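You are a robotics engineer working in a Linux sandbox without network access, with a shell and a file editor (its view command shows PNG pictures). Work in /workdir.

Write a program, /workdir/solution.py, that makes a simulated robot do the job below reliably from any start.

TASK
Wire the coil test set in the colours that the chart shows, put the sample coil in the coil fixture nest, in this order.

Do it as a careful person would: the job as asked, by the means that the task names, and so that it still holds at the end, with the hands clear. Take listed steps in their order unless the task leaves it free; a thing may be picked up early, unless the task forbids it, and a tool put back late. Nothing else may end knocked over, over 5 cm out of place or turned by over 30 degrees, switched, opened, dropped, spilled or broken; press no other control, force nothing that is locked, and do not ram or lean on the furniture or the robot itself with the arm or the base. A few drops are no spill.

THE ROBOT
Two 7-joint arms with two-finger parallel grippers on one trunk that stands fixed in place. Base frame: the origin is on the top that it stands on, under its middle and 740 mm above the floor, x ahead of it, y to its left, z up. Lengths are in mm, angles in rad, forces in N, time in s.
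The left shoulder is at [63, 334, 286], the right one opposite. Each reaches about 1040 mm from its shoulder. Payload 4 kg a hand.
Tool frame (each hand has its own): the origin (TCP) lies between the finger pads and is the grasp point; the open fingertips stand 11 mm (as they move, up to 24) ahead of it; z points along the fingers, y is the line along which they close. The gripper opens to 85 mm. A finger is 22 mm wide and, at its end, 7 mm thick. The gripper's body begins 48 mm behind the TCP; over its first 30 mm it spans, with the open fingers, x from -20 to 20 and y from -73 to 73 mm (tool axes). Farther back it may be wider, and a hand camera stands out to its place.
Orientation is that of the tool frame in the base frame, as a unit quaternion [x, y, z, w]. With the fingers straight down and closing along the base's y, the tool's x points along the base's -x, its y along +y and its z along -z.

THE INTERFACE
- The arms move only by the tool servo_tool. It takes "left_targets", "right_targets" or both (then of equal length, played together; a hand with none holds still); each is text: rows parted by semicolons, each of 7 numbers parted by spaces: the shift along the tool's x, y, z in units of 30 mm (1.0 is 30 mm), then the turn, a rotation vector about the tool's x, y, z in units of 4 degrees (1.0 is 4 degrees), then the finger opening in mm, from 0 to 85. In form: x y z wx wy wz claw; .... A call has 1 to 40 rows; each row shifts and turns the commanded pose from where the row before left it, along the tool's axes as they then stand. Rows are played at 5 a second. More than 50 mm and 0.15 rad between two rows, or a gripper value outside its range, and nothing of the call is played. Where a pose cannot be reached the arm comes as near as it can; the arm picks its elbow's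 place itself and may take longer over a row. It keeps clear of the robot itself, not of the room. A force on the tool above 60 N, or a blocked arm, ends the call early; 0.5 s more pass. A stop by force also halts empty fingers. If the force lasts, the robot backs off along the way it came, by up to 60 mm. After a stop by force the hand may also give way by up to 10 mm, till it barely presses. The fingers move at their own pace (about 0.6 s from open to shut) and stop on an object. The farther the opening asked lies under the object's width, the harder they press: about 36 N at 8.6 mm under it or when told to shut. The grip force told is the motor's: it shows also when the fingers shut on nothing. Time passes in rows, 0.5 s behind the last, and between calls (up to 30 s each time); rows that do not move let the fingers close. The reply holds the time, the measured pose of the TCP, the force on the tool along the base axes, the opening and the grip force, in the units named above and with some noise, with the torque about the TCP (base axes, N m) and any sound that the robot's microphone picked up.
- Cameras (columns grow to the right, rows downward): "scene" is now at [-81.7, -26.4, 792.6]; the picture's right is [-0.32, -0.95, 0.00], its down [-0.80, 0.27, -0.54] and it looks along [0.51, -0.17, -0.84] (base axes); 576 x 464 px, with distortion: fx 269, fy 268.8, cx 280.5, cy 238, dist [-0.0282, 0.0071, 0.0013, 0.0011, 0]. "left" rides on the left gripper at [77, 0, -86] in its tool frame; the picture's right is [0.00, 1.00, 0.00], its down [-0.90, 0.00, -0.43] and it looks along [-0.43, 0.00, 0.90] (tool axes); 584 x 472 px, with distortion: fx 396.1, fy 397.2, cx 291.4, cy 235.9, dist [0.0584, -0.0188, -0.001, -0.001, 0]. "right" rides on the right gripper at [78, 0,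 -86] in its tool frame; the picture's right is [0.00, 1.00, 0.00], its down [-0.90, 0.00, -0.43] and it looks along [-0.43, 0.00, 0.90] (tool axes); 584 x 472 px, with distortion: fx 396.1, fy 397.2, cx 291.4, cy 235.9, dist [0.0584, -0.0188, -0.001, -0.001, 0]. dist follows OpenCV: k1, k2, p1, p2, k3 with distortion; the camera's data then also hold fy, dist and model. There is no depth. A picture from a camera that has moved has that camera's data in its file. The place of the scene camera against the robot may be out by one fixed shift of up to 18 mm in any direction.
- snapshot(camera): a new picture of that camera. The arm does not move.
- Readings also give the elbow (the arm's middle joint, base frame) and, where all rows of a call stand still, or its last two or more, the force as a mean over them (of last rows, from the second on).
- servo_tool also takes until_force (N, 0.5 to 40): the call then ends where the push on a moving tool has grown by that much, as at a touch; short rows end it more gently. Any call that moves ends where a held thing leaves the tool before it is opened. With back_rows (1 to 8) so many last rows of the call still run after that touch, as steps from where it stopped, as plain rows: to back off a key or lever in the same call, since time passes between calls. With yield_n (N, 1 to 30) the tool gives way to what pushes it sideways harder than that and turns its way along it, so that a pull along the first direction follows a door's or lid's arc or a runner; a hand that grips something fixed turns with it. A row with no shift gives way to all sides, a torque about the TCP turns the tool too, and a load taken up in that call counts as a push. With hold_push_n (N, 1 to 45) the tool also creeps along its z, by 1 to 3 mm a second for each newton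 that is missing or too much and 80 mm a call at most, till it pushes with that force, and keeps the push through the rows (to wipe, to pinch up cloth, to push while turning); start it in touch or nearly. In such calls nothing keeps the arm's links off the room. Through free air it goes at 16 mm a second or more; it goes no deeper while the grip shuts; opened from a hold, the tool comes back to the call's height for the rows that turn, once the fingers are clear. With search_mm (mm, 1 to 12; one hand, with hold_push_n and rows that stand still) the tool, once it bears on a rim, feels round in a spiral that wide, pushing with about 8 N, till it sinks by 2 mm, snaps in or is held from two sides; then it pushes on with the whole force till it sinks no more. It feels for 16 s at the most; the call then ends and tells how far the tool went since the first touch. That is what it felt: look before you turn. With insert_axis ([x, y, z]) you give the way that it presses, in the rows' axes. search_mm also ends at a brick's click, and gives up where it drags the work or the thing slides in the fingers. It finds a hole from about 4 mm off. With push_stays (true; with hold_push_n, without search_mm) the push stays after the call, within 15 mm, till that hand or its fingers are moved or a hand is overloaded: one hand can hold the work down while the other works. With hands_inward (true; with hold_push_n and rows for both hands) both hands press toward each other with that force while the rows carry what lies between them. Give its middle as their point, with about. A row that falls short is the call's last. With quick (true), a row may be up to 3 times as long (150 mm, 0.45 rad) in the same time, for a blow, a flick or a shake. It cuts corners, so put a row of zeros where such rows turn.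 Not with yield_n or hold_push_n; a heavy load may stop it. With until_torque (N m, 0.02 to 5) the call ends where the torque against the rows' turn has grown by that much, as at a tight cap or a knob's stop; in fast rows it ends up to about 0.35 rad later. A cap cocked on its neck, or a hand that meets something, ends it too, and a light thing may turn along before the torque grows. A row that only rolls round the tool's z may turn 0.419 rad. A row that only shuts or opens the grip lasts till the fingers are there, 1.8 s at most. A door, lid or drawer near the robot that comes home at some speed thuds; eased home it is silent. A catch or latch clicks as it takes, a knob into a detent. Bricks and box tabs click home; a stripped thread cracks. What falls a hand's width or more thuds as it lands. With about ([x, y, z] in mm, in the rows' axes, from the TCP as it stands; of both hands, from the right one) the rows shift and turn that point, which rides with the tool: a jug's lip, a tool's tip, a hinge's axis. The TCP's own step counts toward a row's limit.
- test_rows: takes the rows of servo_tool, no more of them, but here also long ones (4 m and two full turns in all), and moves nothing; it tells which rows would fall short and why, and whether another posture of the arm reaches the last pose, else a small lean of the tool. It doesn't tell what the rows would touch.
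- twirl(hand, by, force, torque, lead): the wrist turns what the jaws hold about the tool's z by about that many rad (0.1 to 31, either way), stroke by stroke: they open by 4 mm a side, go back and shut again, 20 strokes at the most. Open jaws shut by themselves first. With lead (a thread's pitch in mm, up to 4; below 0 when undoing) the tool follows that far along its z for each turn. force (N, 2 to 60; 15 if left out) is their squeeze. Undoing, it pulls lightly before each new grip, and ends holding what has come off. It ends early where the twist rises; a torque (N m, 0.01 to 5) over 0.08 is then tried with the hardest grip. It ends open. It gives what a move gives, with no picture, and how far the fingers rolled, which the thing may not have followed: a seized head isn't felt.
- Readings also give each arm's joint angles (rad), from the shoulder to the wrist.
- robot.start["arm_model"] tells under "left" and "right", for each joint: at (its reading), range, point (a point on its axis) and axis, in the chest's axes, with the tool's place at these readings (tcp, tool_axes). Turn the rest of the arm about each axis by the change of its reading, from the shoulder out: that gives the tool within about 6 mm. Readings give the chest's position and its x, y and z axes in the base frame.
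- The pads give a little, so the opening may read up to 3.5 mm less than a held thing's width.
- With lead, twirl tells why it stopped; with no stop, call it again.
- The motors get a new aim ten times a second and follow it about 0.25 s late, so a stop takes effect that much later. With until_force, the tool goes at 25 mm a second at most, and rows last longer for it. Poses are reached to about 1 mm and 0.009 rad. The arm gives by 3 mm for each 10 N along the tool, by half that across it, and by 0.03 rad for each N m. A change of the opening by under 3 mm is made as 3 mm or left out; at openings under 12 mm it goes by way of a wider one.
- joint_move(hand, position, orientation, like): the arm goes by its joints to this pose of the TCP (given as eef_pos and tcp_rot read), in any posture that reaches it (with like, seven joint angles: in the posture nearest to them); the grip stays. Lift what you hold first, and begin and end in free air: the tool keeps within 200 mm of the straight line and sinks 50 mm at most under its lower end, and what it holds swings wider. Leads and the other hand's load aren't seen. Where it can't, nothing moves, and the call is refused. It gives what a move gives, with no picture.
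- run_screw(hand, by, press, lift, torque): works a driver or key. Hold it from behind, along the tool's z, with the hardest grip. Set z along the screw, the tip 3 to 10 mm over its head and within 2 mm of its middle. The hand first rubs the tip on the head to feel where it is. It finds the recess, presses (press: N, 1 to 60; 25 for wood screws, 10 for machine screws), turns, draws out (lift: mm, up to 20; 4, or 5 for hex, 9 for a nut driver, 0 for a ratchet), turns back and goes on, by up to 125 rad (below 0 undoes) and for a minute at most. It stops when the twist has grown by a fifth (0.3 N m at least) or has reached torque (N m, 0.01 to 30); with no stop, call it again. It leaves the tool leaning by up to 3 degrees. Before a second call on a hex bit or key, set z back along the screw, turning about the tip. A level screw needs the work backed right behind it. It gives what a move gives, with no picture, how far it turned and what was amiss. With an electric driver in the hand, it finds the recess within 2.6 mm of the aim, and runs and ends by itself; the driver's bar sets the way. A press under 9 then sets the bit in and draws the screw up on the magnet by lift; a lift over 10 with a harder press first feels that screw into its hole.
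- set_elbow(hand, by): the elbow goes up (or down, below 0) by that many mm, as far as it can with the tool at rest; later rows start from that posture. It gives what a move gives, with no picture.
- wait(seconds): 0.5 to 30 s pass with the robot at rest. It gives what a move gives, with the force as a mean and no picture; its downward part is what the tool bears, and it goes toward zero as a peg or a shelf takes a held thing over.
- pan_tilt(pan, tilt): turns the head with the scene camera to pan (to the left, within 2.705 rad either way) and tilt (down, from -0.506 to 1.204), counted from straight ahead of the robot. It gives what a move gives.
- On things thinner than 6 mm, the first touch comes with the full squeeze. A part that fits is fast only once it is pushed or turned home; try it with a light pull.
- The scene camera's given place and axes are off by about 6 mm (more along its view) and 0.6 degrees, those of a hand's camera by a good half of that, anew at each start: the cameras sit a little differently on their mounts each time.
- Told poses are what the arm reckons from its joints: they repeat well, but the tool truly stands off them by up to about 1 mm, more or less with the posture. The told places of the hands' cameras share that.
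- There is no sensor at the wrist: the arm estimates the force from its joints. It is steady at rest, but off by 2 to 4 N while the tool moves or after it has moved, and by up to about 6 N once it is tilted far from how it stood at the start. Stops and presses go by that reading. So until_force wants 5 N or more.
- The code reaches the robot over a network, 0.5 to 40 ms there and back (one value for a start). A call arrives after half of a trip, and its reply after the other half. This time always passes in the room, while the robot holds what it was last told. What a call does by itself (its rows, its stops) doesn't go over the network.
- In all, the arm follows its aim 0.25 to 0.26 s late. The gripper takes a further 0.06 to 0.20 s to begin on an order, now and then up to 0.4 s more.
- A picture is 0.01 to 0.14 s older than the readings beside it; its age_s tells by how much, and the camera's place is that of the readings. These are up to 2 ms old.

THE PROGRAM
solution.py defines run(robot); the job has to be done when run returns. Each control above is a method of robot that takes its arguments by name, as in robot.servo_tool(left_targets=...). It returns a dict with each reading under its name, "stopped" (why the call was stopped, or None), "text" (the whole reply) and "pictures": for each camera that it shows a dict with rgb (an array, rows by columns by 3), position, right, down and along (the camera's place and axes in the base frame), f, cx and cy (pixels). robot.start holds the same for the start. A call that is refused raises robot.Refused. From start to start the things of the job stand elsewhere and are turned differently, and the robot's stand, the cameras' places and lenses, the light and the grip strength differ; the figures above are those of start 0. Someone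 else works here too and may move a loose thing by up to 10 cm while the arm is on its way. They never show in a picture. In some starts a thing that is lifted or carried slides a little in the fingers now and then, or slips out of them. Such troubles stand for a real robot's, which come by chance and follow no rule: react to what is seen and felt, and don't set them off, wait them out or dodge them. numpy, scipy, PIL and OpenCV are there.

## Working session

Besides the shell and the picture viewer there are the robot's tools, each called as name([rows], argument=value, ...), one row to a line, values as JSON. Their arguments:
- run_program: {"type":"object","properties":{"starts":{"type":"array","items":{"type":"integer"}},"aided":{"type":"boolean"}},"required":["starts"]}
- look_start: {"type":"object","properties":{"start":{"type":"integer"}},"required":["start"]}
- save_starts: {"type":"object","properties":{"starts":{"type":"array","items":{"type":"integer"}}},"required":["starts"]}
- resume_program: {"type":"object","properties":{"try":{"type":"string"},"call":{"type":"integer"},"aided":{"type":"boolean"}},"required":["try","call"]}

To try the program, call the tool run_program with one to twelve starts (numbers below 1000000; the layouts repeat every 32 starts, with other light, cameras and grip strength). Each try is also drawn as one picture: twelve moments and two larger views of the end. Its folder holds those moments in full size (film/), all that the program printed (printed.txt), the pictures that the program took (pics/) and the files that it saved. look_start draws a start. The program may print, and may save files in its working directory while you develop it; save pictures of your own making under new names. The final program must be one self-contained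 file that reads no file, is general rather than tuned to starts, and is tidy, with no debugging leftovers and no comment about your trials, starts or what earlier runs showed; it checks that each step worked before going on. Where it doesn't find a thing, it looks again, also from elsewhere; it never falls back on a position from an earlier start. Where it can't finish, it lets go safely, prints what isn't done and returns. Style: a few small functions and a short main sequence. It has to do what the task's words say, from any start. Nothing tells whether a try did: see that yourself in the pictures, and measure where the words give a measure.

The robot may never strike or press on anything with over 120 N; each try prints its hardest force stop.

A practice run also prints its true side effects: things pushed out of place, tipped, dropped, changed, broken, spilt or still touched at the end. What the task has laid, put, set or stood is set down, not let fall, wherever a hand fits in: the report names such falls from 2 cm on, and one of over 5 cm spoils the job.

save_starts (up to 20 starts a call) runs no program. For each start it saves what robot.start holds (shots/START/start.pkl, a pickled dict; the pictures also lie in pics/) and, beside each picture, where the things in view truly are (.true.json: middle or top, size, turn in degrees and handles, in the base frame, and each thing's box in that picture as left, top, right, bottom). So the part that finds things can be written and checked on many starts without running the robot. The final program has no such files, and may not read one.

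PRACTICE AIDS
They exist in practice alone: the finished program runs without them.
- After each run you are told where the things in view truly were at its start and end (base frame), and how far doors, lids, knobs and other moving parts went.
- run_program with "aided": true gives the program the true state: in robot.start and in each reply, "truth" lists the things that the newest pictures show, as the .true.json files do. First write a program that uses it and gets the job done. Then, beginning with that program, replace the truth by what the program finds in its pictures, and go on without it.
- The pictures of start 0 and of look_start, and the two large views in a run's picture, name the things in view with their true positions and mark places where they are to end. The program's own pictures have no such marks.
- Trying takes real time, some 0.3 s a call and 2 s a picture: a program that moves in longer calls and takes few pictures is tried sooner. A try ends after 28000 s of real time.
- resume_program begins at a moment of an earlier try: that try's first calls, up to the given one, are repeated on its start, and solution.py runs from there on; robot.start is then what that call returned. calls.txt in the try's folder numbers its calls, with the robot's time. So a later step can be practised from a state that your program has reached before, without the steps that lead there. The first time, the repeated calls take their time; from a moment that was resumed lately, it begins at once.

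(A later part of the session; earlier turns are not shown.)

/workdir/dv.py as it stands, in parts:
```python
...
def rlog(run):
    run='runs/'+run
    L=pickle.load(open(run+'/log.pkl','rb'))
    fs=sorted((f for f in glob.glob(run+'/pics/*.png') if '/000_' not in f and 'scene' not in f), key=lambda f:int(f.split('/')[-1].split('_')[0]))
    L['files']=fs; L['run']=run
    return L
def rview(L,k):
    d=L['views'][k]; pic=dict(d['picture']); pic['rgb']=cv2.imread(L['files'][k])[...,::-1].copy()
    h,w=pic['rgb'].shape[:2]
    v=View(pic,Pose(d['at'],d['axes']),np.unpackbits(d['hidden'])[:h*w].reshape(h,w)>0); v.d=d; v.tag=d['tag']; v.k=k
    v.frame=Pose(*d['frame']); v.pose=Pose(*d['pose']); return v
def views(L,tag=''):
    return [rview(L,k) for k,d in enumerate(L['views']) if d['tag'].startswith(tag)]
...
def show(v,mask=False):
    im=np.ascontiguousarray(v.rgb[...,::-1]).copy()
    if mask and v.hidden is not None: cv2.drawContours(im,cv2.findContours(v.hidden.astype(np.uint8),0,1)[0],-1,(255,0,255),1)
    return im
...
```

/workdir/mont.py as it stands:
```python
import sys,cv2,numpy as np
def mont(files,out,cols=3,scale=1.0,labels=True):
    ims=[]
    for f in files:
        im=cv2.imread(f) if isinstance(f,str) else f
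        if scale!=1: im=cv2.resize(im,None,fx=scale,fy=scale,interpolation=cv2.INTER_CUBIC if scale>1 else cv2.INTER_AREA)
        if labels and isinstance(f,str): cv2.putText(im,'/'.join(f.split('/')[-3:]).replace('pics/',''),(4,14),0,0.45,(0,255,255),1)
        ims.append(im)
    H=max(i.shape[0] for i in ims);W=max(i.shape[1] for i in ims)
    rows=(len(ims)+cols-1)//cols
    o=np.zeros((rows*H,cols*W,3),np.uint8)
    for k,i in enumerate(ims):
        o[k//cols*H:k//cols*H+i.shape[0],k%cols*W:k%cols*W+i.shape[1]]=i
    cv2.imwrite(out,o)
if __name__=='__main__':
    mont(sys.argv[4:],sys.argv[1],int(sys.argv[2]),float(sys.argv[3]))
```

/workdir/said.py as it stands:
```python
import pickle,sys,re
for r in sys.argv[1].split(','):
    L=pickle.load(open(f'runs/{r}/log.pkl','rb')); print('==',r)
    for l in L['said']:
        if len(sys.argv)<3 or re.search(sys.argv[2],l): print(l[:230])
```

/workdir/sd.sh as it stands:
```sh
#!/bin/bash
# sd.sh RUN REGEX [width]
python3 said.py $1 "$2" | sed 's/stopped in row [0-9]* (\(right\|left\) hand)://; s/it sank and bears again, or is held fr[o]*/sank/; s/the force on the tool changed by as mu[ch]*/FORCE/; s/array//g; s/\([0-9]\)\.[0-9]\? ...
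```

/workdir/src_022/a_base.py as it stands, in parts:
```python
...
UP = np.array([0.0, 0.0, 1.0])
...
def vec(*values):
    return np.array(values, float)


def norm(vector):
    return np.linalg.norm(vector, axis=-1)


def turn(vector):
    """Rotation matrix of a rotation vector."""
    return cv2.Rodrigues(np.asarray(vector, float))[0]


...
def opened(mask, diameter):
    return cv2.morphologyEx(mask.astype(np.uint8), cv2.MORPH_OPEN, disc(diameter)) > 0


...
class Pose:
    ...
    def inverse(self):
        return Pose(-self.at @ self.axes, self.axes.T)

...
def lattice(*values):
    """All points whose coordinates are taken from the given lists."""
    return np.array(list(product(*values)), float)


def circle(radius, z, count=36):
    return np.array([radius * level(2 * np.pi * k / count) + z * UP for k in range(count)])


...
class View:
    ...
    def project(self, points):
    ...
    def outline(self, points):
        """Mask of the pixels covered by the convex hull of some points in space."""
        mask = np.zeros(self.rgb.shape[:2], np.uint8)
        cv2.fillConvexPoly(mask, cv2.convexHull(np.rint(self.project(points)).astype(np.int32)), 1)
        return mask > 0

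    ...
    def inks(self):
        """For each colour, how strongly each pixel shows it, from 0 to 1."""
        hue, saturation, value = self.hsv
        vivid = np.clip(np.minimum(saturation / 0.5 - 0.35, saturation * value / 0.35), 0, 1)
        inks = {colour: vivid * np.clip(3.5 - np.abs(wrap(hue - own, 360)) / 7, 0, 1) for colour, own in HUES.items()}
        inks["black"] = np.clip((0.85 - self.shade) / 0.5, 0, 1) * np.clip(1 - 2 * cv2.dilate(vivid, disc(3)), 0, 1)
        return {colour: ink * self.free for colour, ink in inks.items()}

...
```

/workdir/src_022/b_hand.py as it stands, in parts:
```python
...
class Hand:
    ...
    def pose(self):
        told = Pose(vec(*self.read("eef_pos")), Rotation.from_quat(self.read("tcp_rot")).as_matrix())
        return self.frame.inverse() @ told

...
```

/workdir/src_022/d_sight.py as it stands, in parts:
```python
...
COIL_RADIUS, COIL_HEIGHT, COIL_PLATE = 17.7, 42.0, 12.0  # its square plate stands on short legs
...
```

View /workdir/v/a.png

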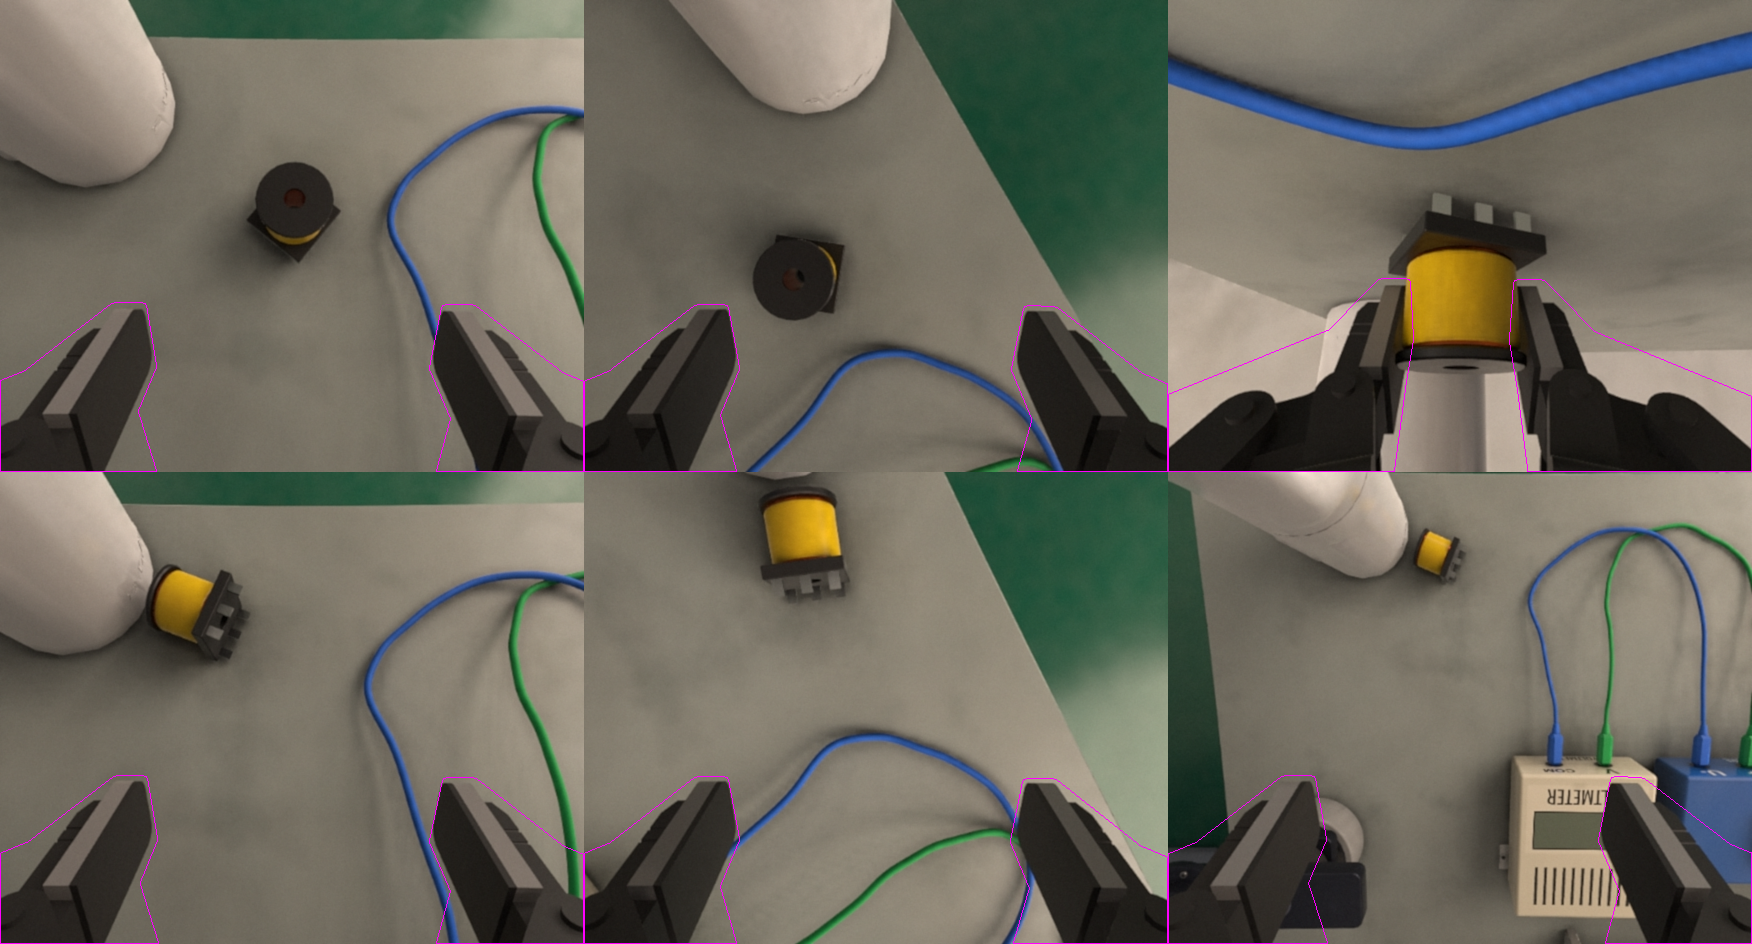

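```bash
cd /workdir && python3 - <<'EOF'
import pickle,glob,re
tot=0;coils=0
for f in sorted(glob.glob('runs/*/log.pkl')):
    try: L=pickle.load(open(f,'rb'))
    except Exception as e: continue
    if 'calls' not in L: continue
    ev=[];pw=None;n=0;c=0
    for i,(name,kw,r) in enumerate(L['calls']):
        if isinstance(r,str): continue
        side='left' if 'left_targets' in kw else 'right' if 'right_targets' in kw else None
        if not side: continue
        w=r.get(side+'_gripper_width')
        if 'left the tool' in (r.get('stopped') or ''): ev.append((i,pw,[round(x) for x in r[side+'_eef_pos']][2], 'uf' if 'until_force' in kw else 'search' if 'search_mm' in kw else ''))
        if pw and pw>45 and 28<w<38 and kw[side+'_targets'].endswith(' 0.0000'): c+=1
        if pw and pw>15.5 and 11<w<15 and kw[side+'_targets'].endswith(' 0.0000'): n+=1
        pw=w
    tot+=n;coils+=c
    if ev or c: print(f[5:-8],'plug grips',n,'coil grips',c,ev)
print(tot,coils)
EOF
```

```text
014_start0 plug grips 13 coil grips 1 []
014_start12 plug grips 10 coil grips 2 []
014_start25 plug grips 12 coil grips 5 []
015_start33 plug grips 12 coil grips 1 []
015_start35 plug grips 12 coil grips 1 []
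015_start36 plug grips 13 coil grips 1 []
015_start37 plug grips 13 coil grips 1 []
015_start38 plug grips 12 coil grips 1 []
015_start41 plug grips 14 coil grips 1 []
015_start43 plug grips 12 coil grips 1 []
015_start51 plug grips 15 coil grips 1 [(254, 13.2, 116, 'uf')]
015_start62 plug grips 12 coil grips 1 []
016_start47 plug grips 1 coil grips 1 []
017_start45 plug grips 11 coil grips 1 []
017_start46 plug grips 11 coil grips 1 []
017_start48 plug grips 12 coil grips 1 []
017_start52 plug grips 14 coil grips 1 []
017_start53 plug grips 12 coil grips 1 []
017_start54 plug grips 12 coil grips 1 []
017_start55 plug grips 12 coil grips 1 []
017_start56 plug grips 11 coil grips 1 [(384, 0.0, 58, '')]
017_start58 plug grips 12 coil grips 1 []
017_start66 plug grips 14 coil grips 1 [(460, 26.0, 49, '')]
018_start59 plug grips 10 coil grips 0 [(248, 13.3, 113, 'uf'), (277, 44.9, 28, '')]
018_start61 plug grips 10 coil grips 1 []
018_start63 plug grips 10 coil grips 1 []
018_start64 plug grips 11 coil grips 1 []
018_start65 plug grips 10 coil grips 1 []
018_start68 plug grips 10 coil grips 1 []
018_start74 plug grips 10 coil grips 1 []
018_start79 plug grips 11 coil grips 1 [(231, 13.2, 89, 'uf')]
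018_start82 plug grips 12 coil grips 1 []
018_start89 plug grips 10 coil grips 1 []
021_start68 plug grips 10 coil grips 1 []
022_start100 plug grips 14 coil grips 1 []
022_start106 plug grips 14 coil grips 1 []
022_start111 plug grips 10 coil grips 2 []
022_start112 plug grips 12 coil grips 1 []
022_start116 plug grips 12 coil grips 1 []
022_start118 plug grips 12 coil grips 1 []
022_start119 plug grips 13 coil grips 1 []
022_start122 plug grips 10 coil grips 1 []
022_start123 plug grips 12 coil grips 1 []
022_start124 plug grips 13 coil grips 1 []
022_start126 plug grips 11 coil grips 1 [(411, 34.5, 124, 'uf')]
022_start98 plug grips 14 coil grips 1 []
677 51
```

```bash
cd /workdir && cat > t7.py <<'EOF'
from dv import *
ims=[]
for run in '100 106 111 112 116 118 119 122 123 124 126 98'.split():
    L=rlog('022_start'+run)
    vs=views(L,'coil held')
    for v in vs[:2]:
        near=v.outline(v.pose(lattice((-24, 24), (-17, 17), (-15, 50))))
        m=near&(v.inks['yellow']>0.5)
        hue,sat,val=v.hsv
        print(run,v.k,near.sum(),m.sum(),opened(m,21).sum(),hue[300,295].round(),sat[300,295].round(2),val[300,295].round(2))
        im=show(v,True); cv2.drawContours(im,cv2.findContours(near.astype(np.uint8),0,1)[0],-1,(255,255,0),1); cv2.drawContours(im,cv2.findContours(m.astype(np.uint8),0,1)[0],-1,(0,0,255),1)
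        ims.append(im[130:,170:420])
while len(ims)%8: ims.append(ims[0]*0)
cv2.imwrite('v/a.png',np.vstack([np.hstack(ims[k:k+8]) for k in range(0,len(ims),8)]))
EOF
python3 t7.py; ./sd.sh 022_start100,022_start111,022_start112 winding
```

```text
100 130 38881 9249 9102 46.0 0.93 1.62
100 131 38819 9294 9127 46.0 0.91 2.03
106 97 35722 1096 0 43.0 0.61 0.86
106 98 35648 1109 0 41.0 0.56 1.09
111 81 39730 842 0 348.0 0.05 0.22
111 82 39954 1652 482 299.0 0.05 0.24
112 84 36719 985 0 337.0 0.09 0.27
112 85 36772 958 0 304.0 0.06 0.32
116 95 30232 0 0 325.0 0.05 0.25
116 96 30409 1 0 314.0 0.06 0.25
118 80 35963 0 0 333.0 0.05 0.18
118 81 36101 0 0 341.0 0.05 0.22
119 88 33266 1105 0 44.0 0.69 0.92
119 89 33386 1136 0 43.0 0.63 1.23
122 75 34302 0 0 35.0 0.13 0.19
122 76 34630 0 0 23.0 0.11 0.24
123 78 34444 1008 0 46.0 0.33 0.3
123 79 34769 1001 0 14.0 0.11 0.38
124 112 37766 16 0 41.0 0.41 0.72
124 113 37729 9 0 35.0 0.27 0.81
126 81 36678 10113 9377 45.0 0.87 1.38
98 125 37123 568 0 315.0 0.02 0.3
98 126 37258 403 0 258.0 0.08 0.4
== 022_start100
v132 winding [291 273] [291 275 ]
== 022_start111
v83 winding [0 0] [430 295]
v88 winding [0 0] [0 0]
== 022_start112
v86 winding [0 0] [0 0]
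```

View /workdir/v/a.png

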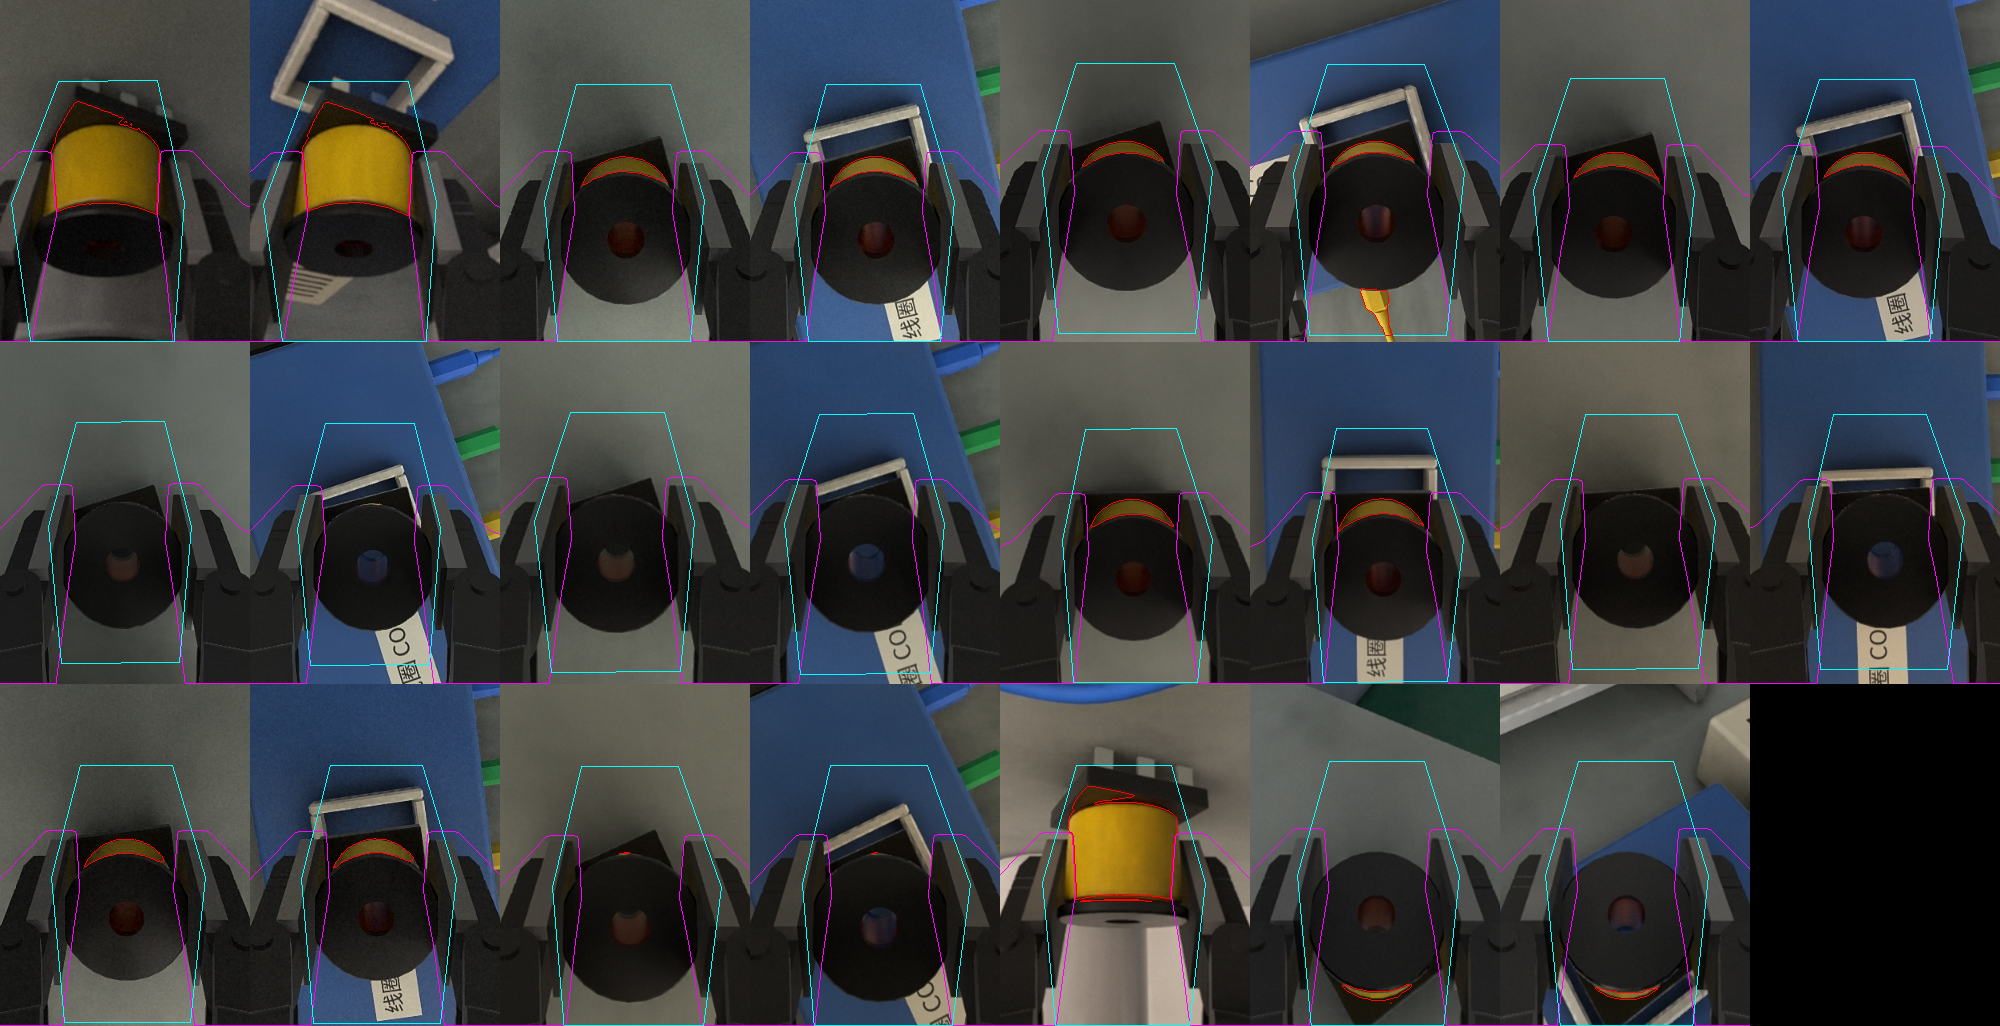

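```bash
cd /workdir && cat > t8.py <<'EOF'
from dv import *
def cyl(r,a,b): return np.vstack([circle(r,a),circle(r,b)])
PARTS=[lattice((-14,14),(-14,14),(0,7)),lattice((-18.7,18.7),(-18.7,18.7),(7,12)),cyl(15,12,39),cyl(17.7,39,42)]
L=rlog('022_start126')
ims=[]
for k in (79,80,81,82,83):
    v=rview(L,k)
    t=[t for t in v.d['truth'] if 'coil' in t['name'] and 'fix' not in t['name']]
    print(k,t)
    if k<=81: pose=Pose(vec(283.8,-164.7,0),turn(np.radians(51)*UP))
    else: continue
    im=cv2.resize(np.uint8(np.clip(show(v)*1.6,0,255)),None,fx=4,fy=4,interpolation=cv2.INTER_CUBIC)
    for P,c in zip(PARTS,[(255,0,0),(0,255,0),(0,0,255),(255,255,0)]):
        cv2.polylines(im,[cv2.convexHull(np.int32(np.rint(v.project(pose(P))*4+1.5)))],True,c,1)
    c=np.int32(v.project(pose((0,0,22)))*4); ims.append(im[c[1]-400:c[1]+400,c[0]-330:c[0]+330])
cv2.imwrite('v/a.png',np.hstack(ims))
EOF
python3 t8.py
```

```text
79 [{'name': 'sample coil', 'centre': [175.0, 266.0, 21.0], 'size': [36.0, 36.0, 42.0], 'yaw': -129.0, 'tilt': 0, 'foot_top_z': [0.0, 42.0]}]
80 [{'name': 'sample coil', 'centre': [175.0, 266.0, 21.0], 'size': [36.0, 36.0, 42.0], 'yaw': -129.0, 'tilt': 0, 'foot_top_z': [0.0, 42.0]}]
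81 [{'name': 'sample coil', 'centre': [175.0, 266.0, 21.0], 'size': [36.0, 36.0, 42.0], 'yaw': -129.0, 'tilt': 0, 'foot_top_z': [0.0, 42.0]}]
82 [{'name': 'sample coil', 'centre': [138.0, 303.0, 18.0], 'size': [36.0, 36.0, 42.0], 'yaw': -112.0, 'tilt': 92, 'foot_top_z': [-1.0, 36.0]}]
83 [{'name': 'sample coil', 'centre': [138.0, 303.0, 18.0], 'size': [36.0, 36.0, 42.0], 'yaw': -112.0, 'tilt': 92, 'foot_top_z': [-1.0, 36.0]}]
```

View /workdir/v/a.png

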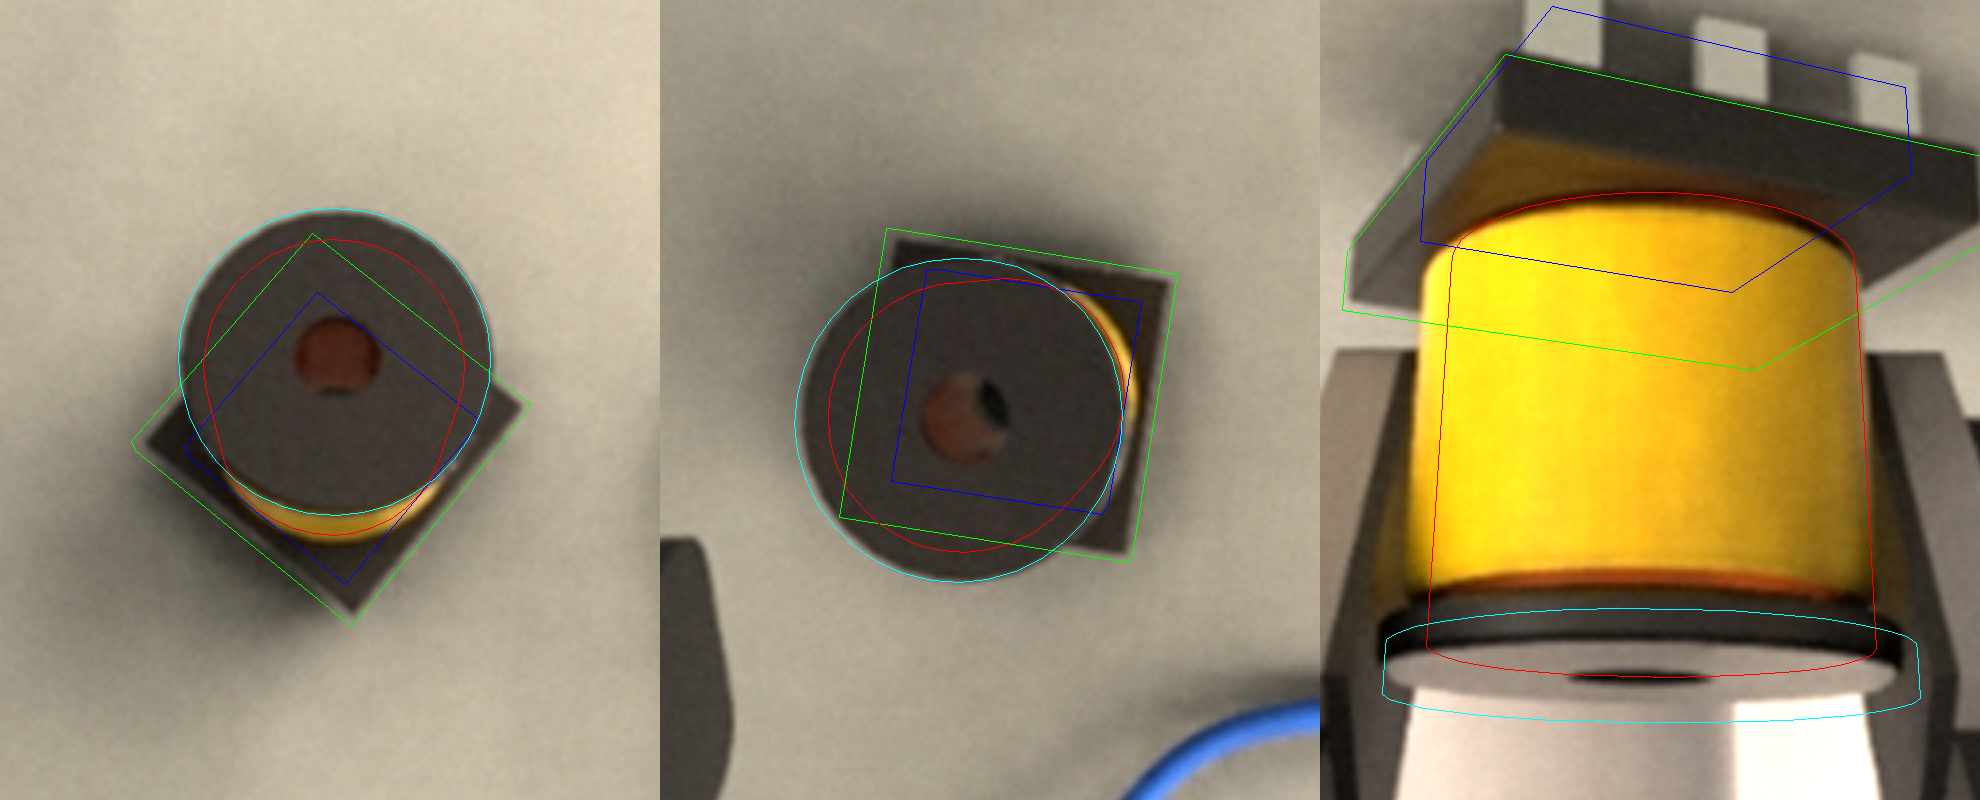

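```bash
cd /workdir && cat > t7.py <<'EOF'
from dv import *
def cylinder(r,a,b): return np.vstack([circle(r,a),circle(r,b)])
ims=[]
for run in '100 106 111 112 116 118 119 122 123 124 126 98'.split():
    L=rlog('022_start'+run)
    vs=views(L,'coil held'); out=[]
    v0=vs[0]
    held=v0.pose.inverse()@Pose(v0.pose.at-40*UP,np.eye(3))
    for v in vs[:2]:
        coil=v.pose@held
        near=v.outline(coil(cylinder(COIL_RADIUS+3,COIL_PLATE,COIL_HEIGHT+3)))
        m=near&(v.inks['yellow']+v.inks['black']>0.5)
        m=ndimage.binary_fill_holes(opened(m,9))
        out.append(np.argwhere(m).mean(0)); 
        im=show(v,True); cv2.drawContours(im,cv2.findContours(near.astype(np.uint8),0,1)[0],-1,(255,255,0),1); cv2.drawContours(im,cv2.findContours(m.astype(np.uint8),1,1)[0],-1,(0,0,255),1)
        ims.append(im[200:,190:400])
    print(run,out[0],out[-1]-out[0])
while len(ims)%8: ims.append(ims[0]*0)
cv2.imwrite('v/a.png',np.vstack([np.hstack(ims[k:k+8]) for k in range(0,len(ims),8)]))
EOF
python3 t7.py
```

```text
100 [323.9 276.5] [-0.5  1.1]
106 [355.3 293.1] [2.8 1.1]
111 [338.3 295.4] [7.5 1.3]
112 [349.9 284.9] [2.8 0.5]
116 [347.9 290.2] [3.1 0.3]
118 [346.5 286. ] [1.9 0.4]
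119 [352.6 302.6] [3.1 0.2]
122 [344.3 303.2] [ 0.8 -1. ]
123 [348.  295.9] [4.8 0.6]
124 [368.2 300.1] [1.5 0.3]
126 [296.8 291.5] [0. 0.]
98 [376.2 296.1] [-20.2  -0.1]
```

View /workdir/v/a.png

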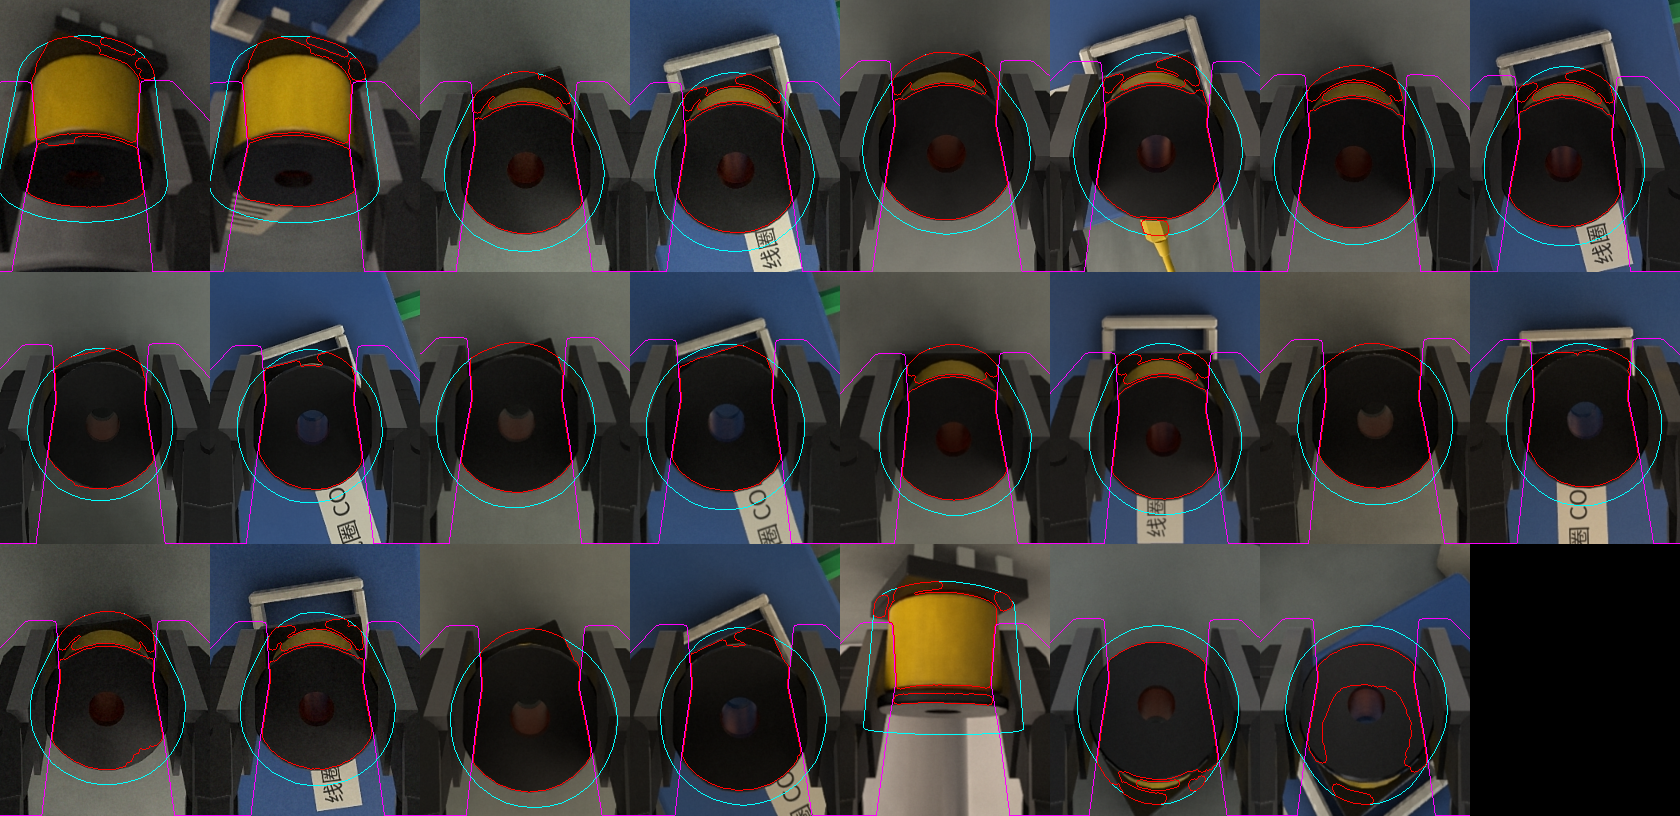

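```bash
cd /workdir && cat > t7.py <<'EOF'
from dv import *
def cylinder(r,a,b): return np.vstack([circle(r,a),circle(r,b)])
def slopes(view):
    s=np.dstack(np.gradient(np.log(cv2.GaussianBlur(np.float32(view.rgb.max(-1)),(0,0),1.5)+10)))
    return s/(norm(s)[...,None]+0.03)
for run in '100 106 111 112 116 118 119 122 123 124 98'.split():
    L=rlog('022_start'+run)
    vs=views(L,'coil held'); out=[]
    v0=vs[0]
    coil=Pose(v0.pose.at-40*UP,np.eye(3))
    m=v0.outline(coil(cylinder(COIL_RADIUS+1,COIL_PLATE,COIL_HEIGHT)))&~v0.hidden
    sc=cv2.matchTemplate(slopes(vs[1]),(slopes(v0)*m[...,None])[30:-30,30:-30],cv2.TM_CCORR)
    b=np.array(np.unravel_index(np.argmax(sc),sc.shape))-30
    far=norm(np.dstack(np.indices(sc.shape))-30)>4
    print(run,b,sc.max().round(),sc[far].max().round())
EOF
python3 t7.py
```

```text
100 [0 0] 2647.0 2367.0
106 [0 0] 2690.0 2088.0
111 [0 0] 2508.0 1972.0
112 [0 0] 2637.0 2030.0
116 [2 0] 1471.0 1242.0
118 [0 0] 1789.0 1351.0
119 [0 0] 2410.0 2014.0
122 [0 0] 1685.0 1344.0
123 [0 0] 2453.0 1951.0
124 [0 0] 1652.0 1340.0
98 [0 0] 1484.0 839.0
```

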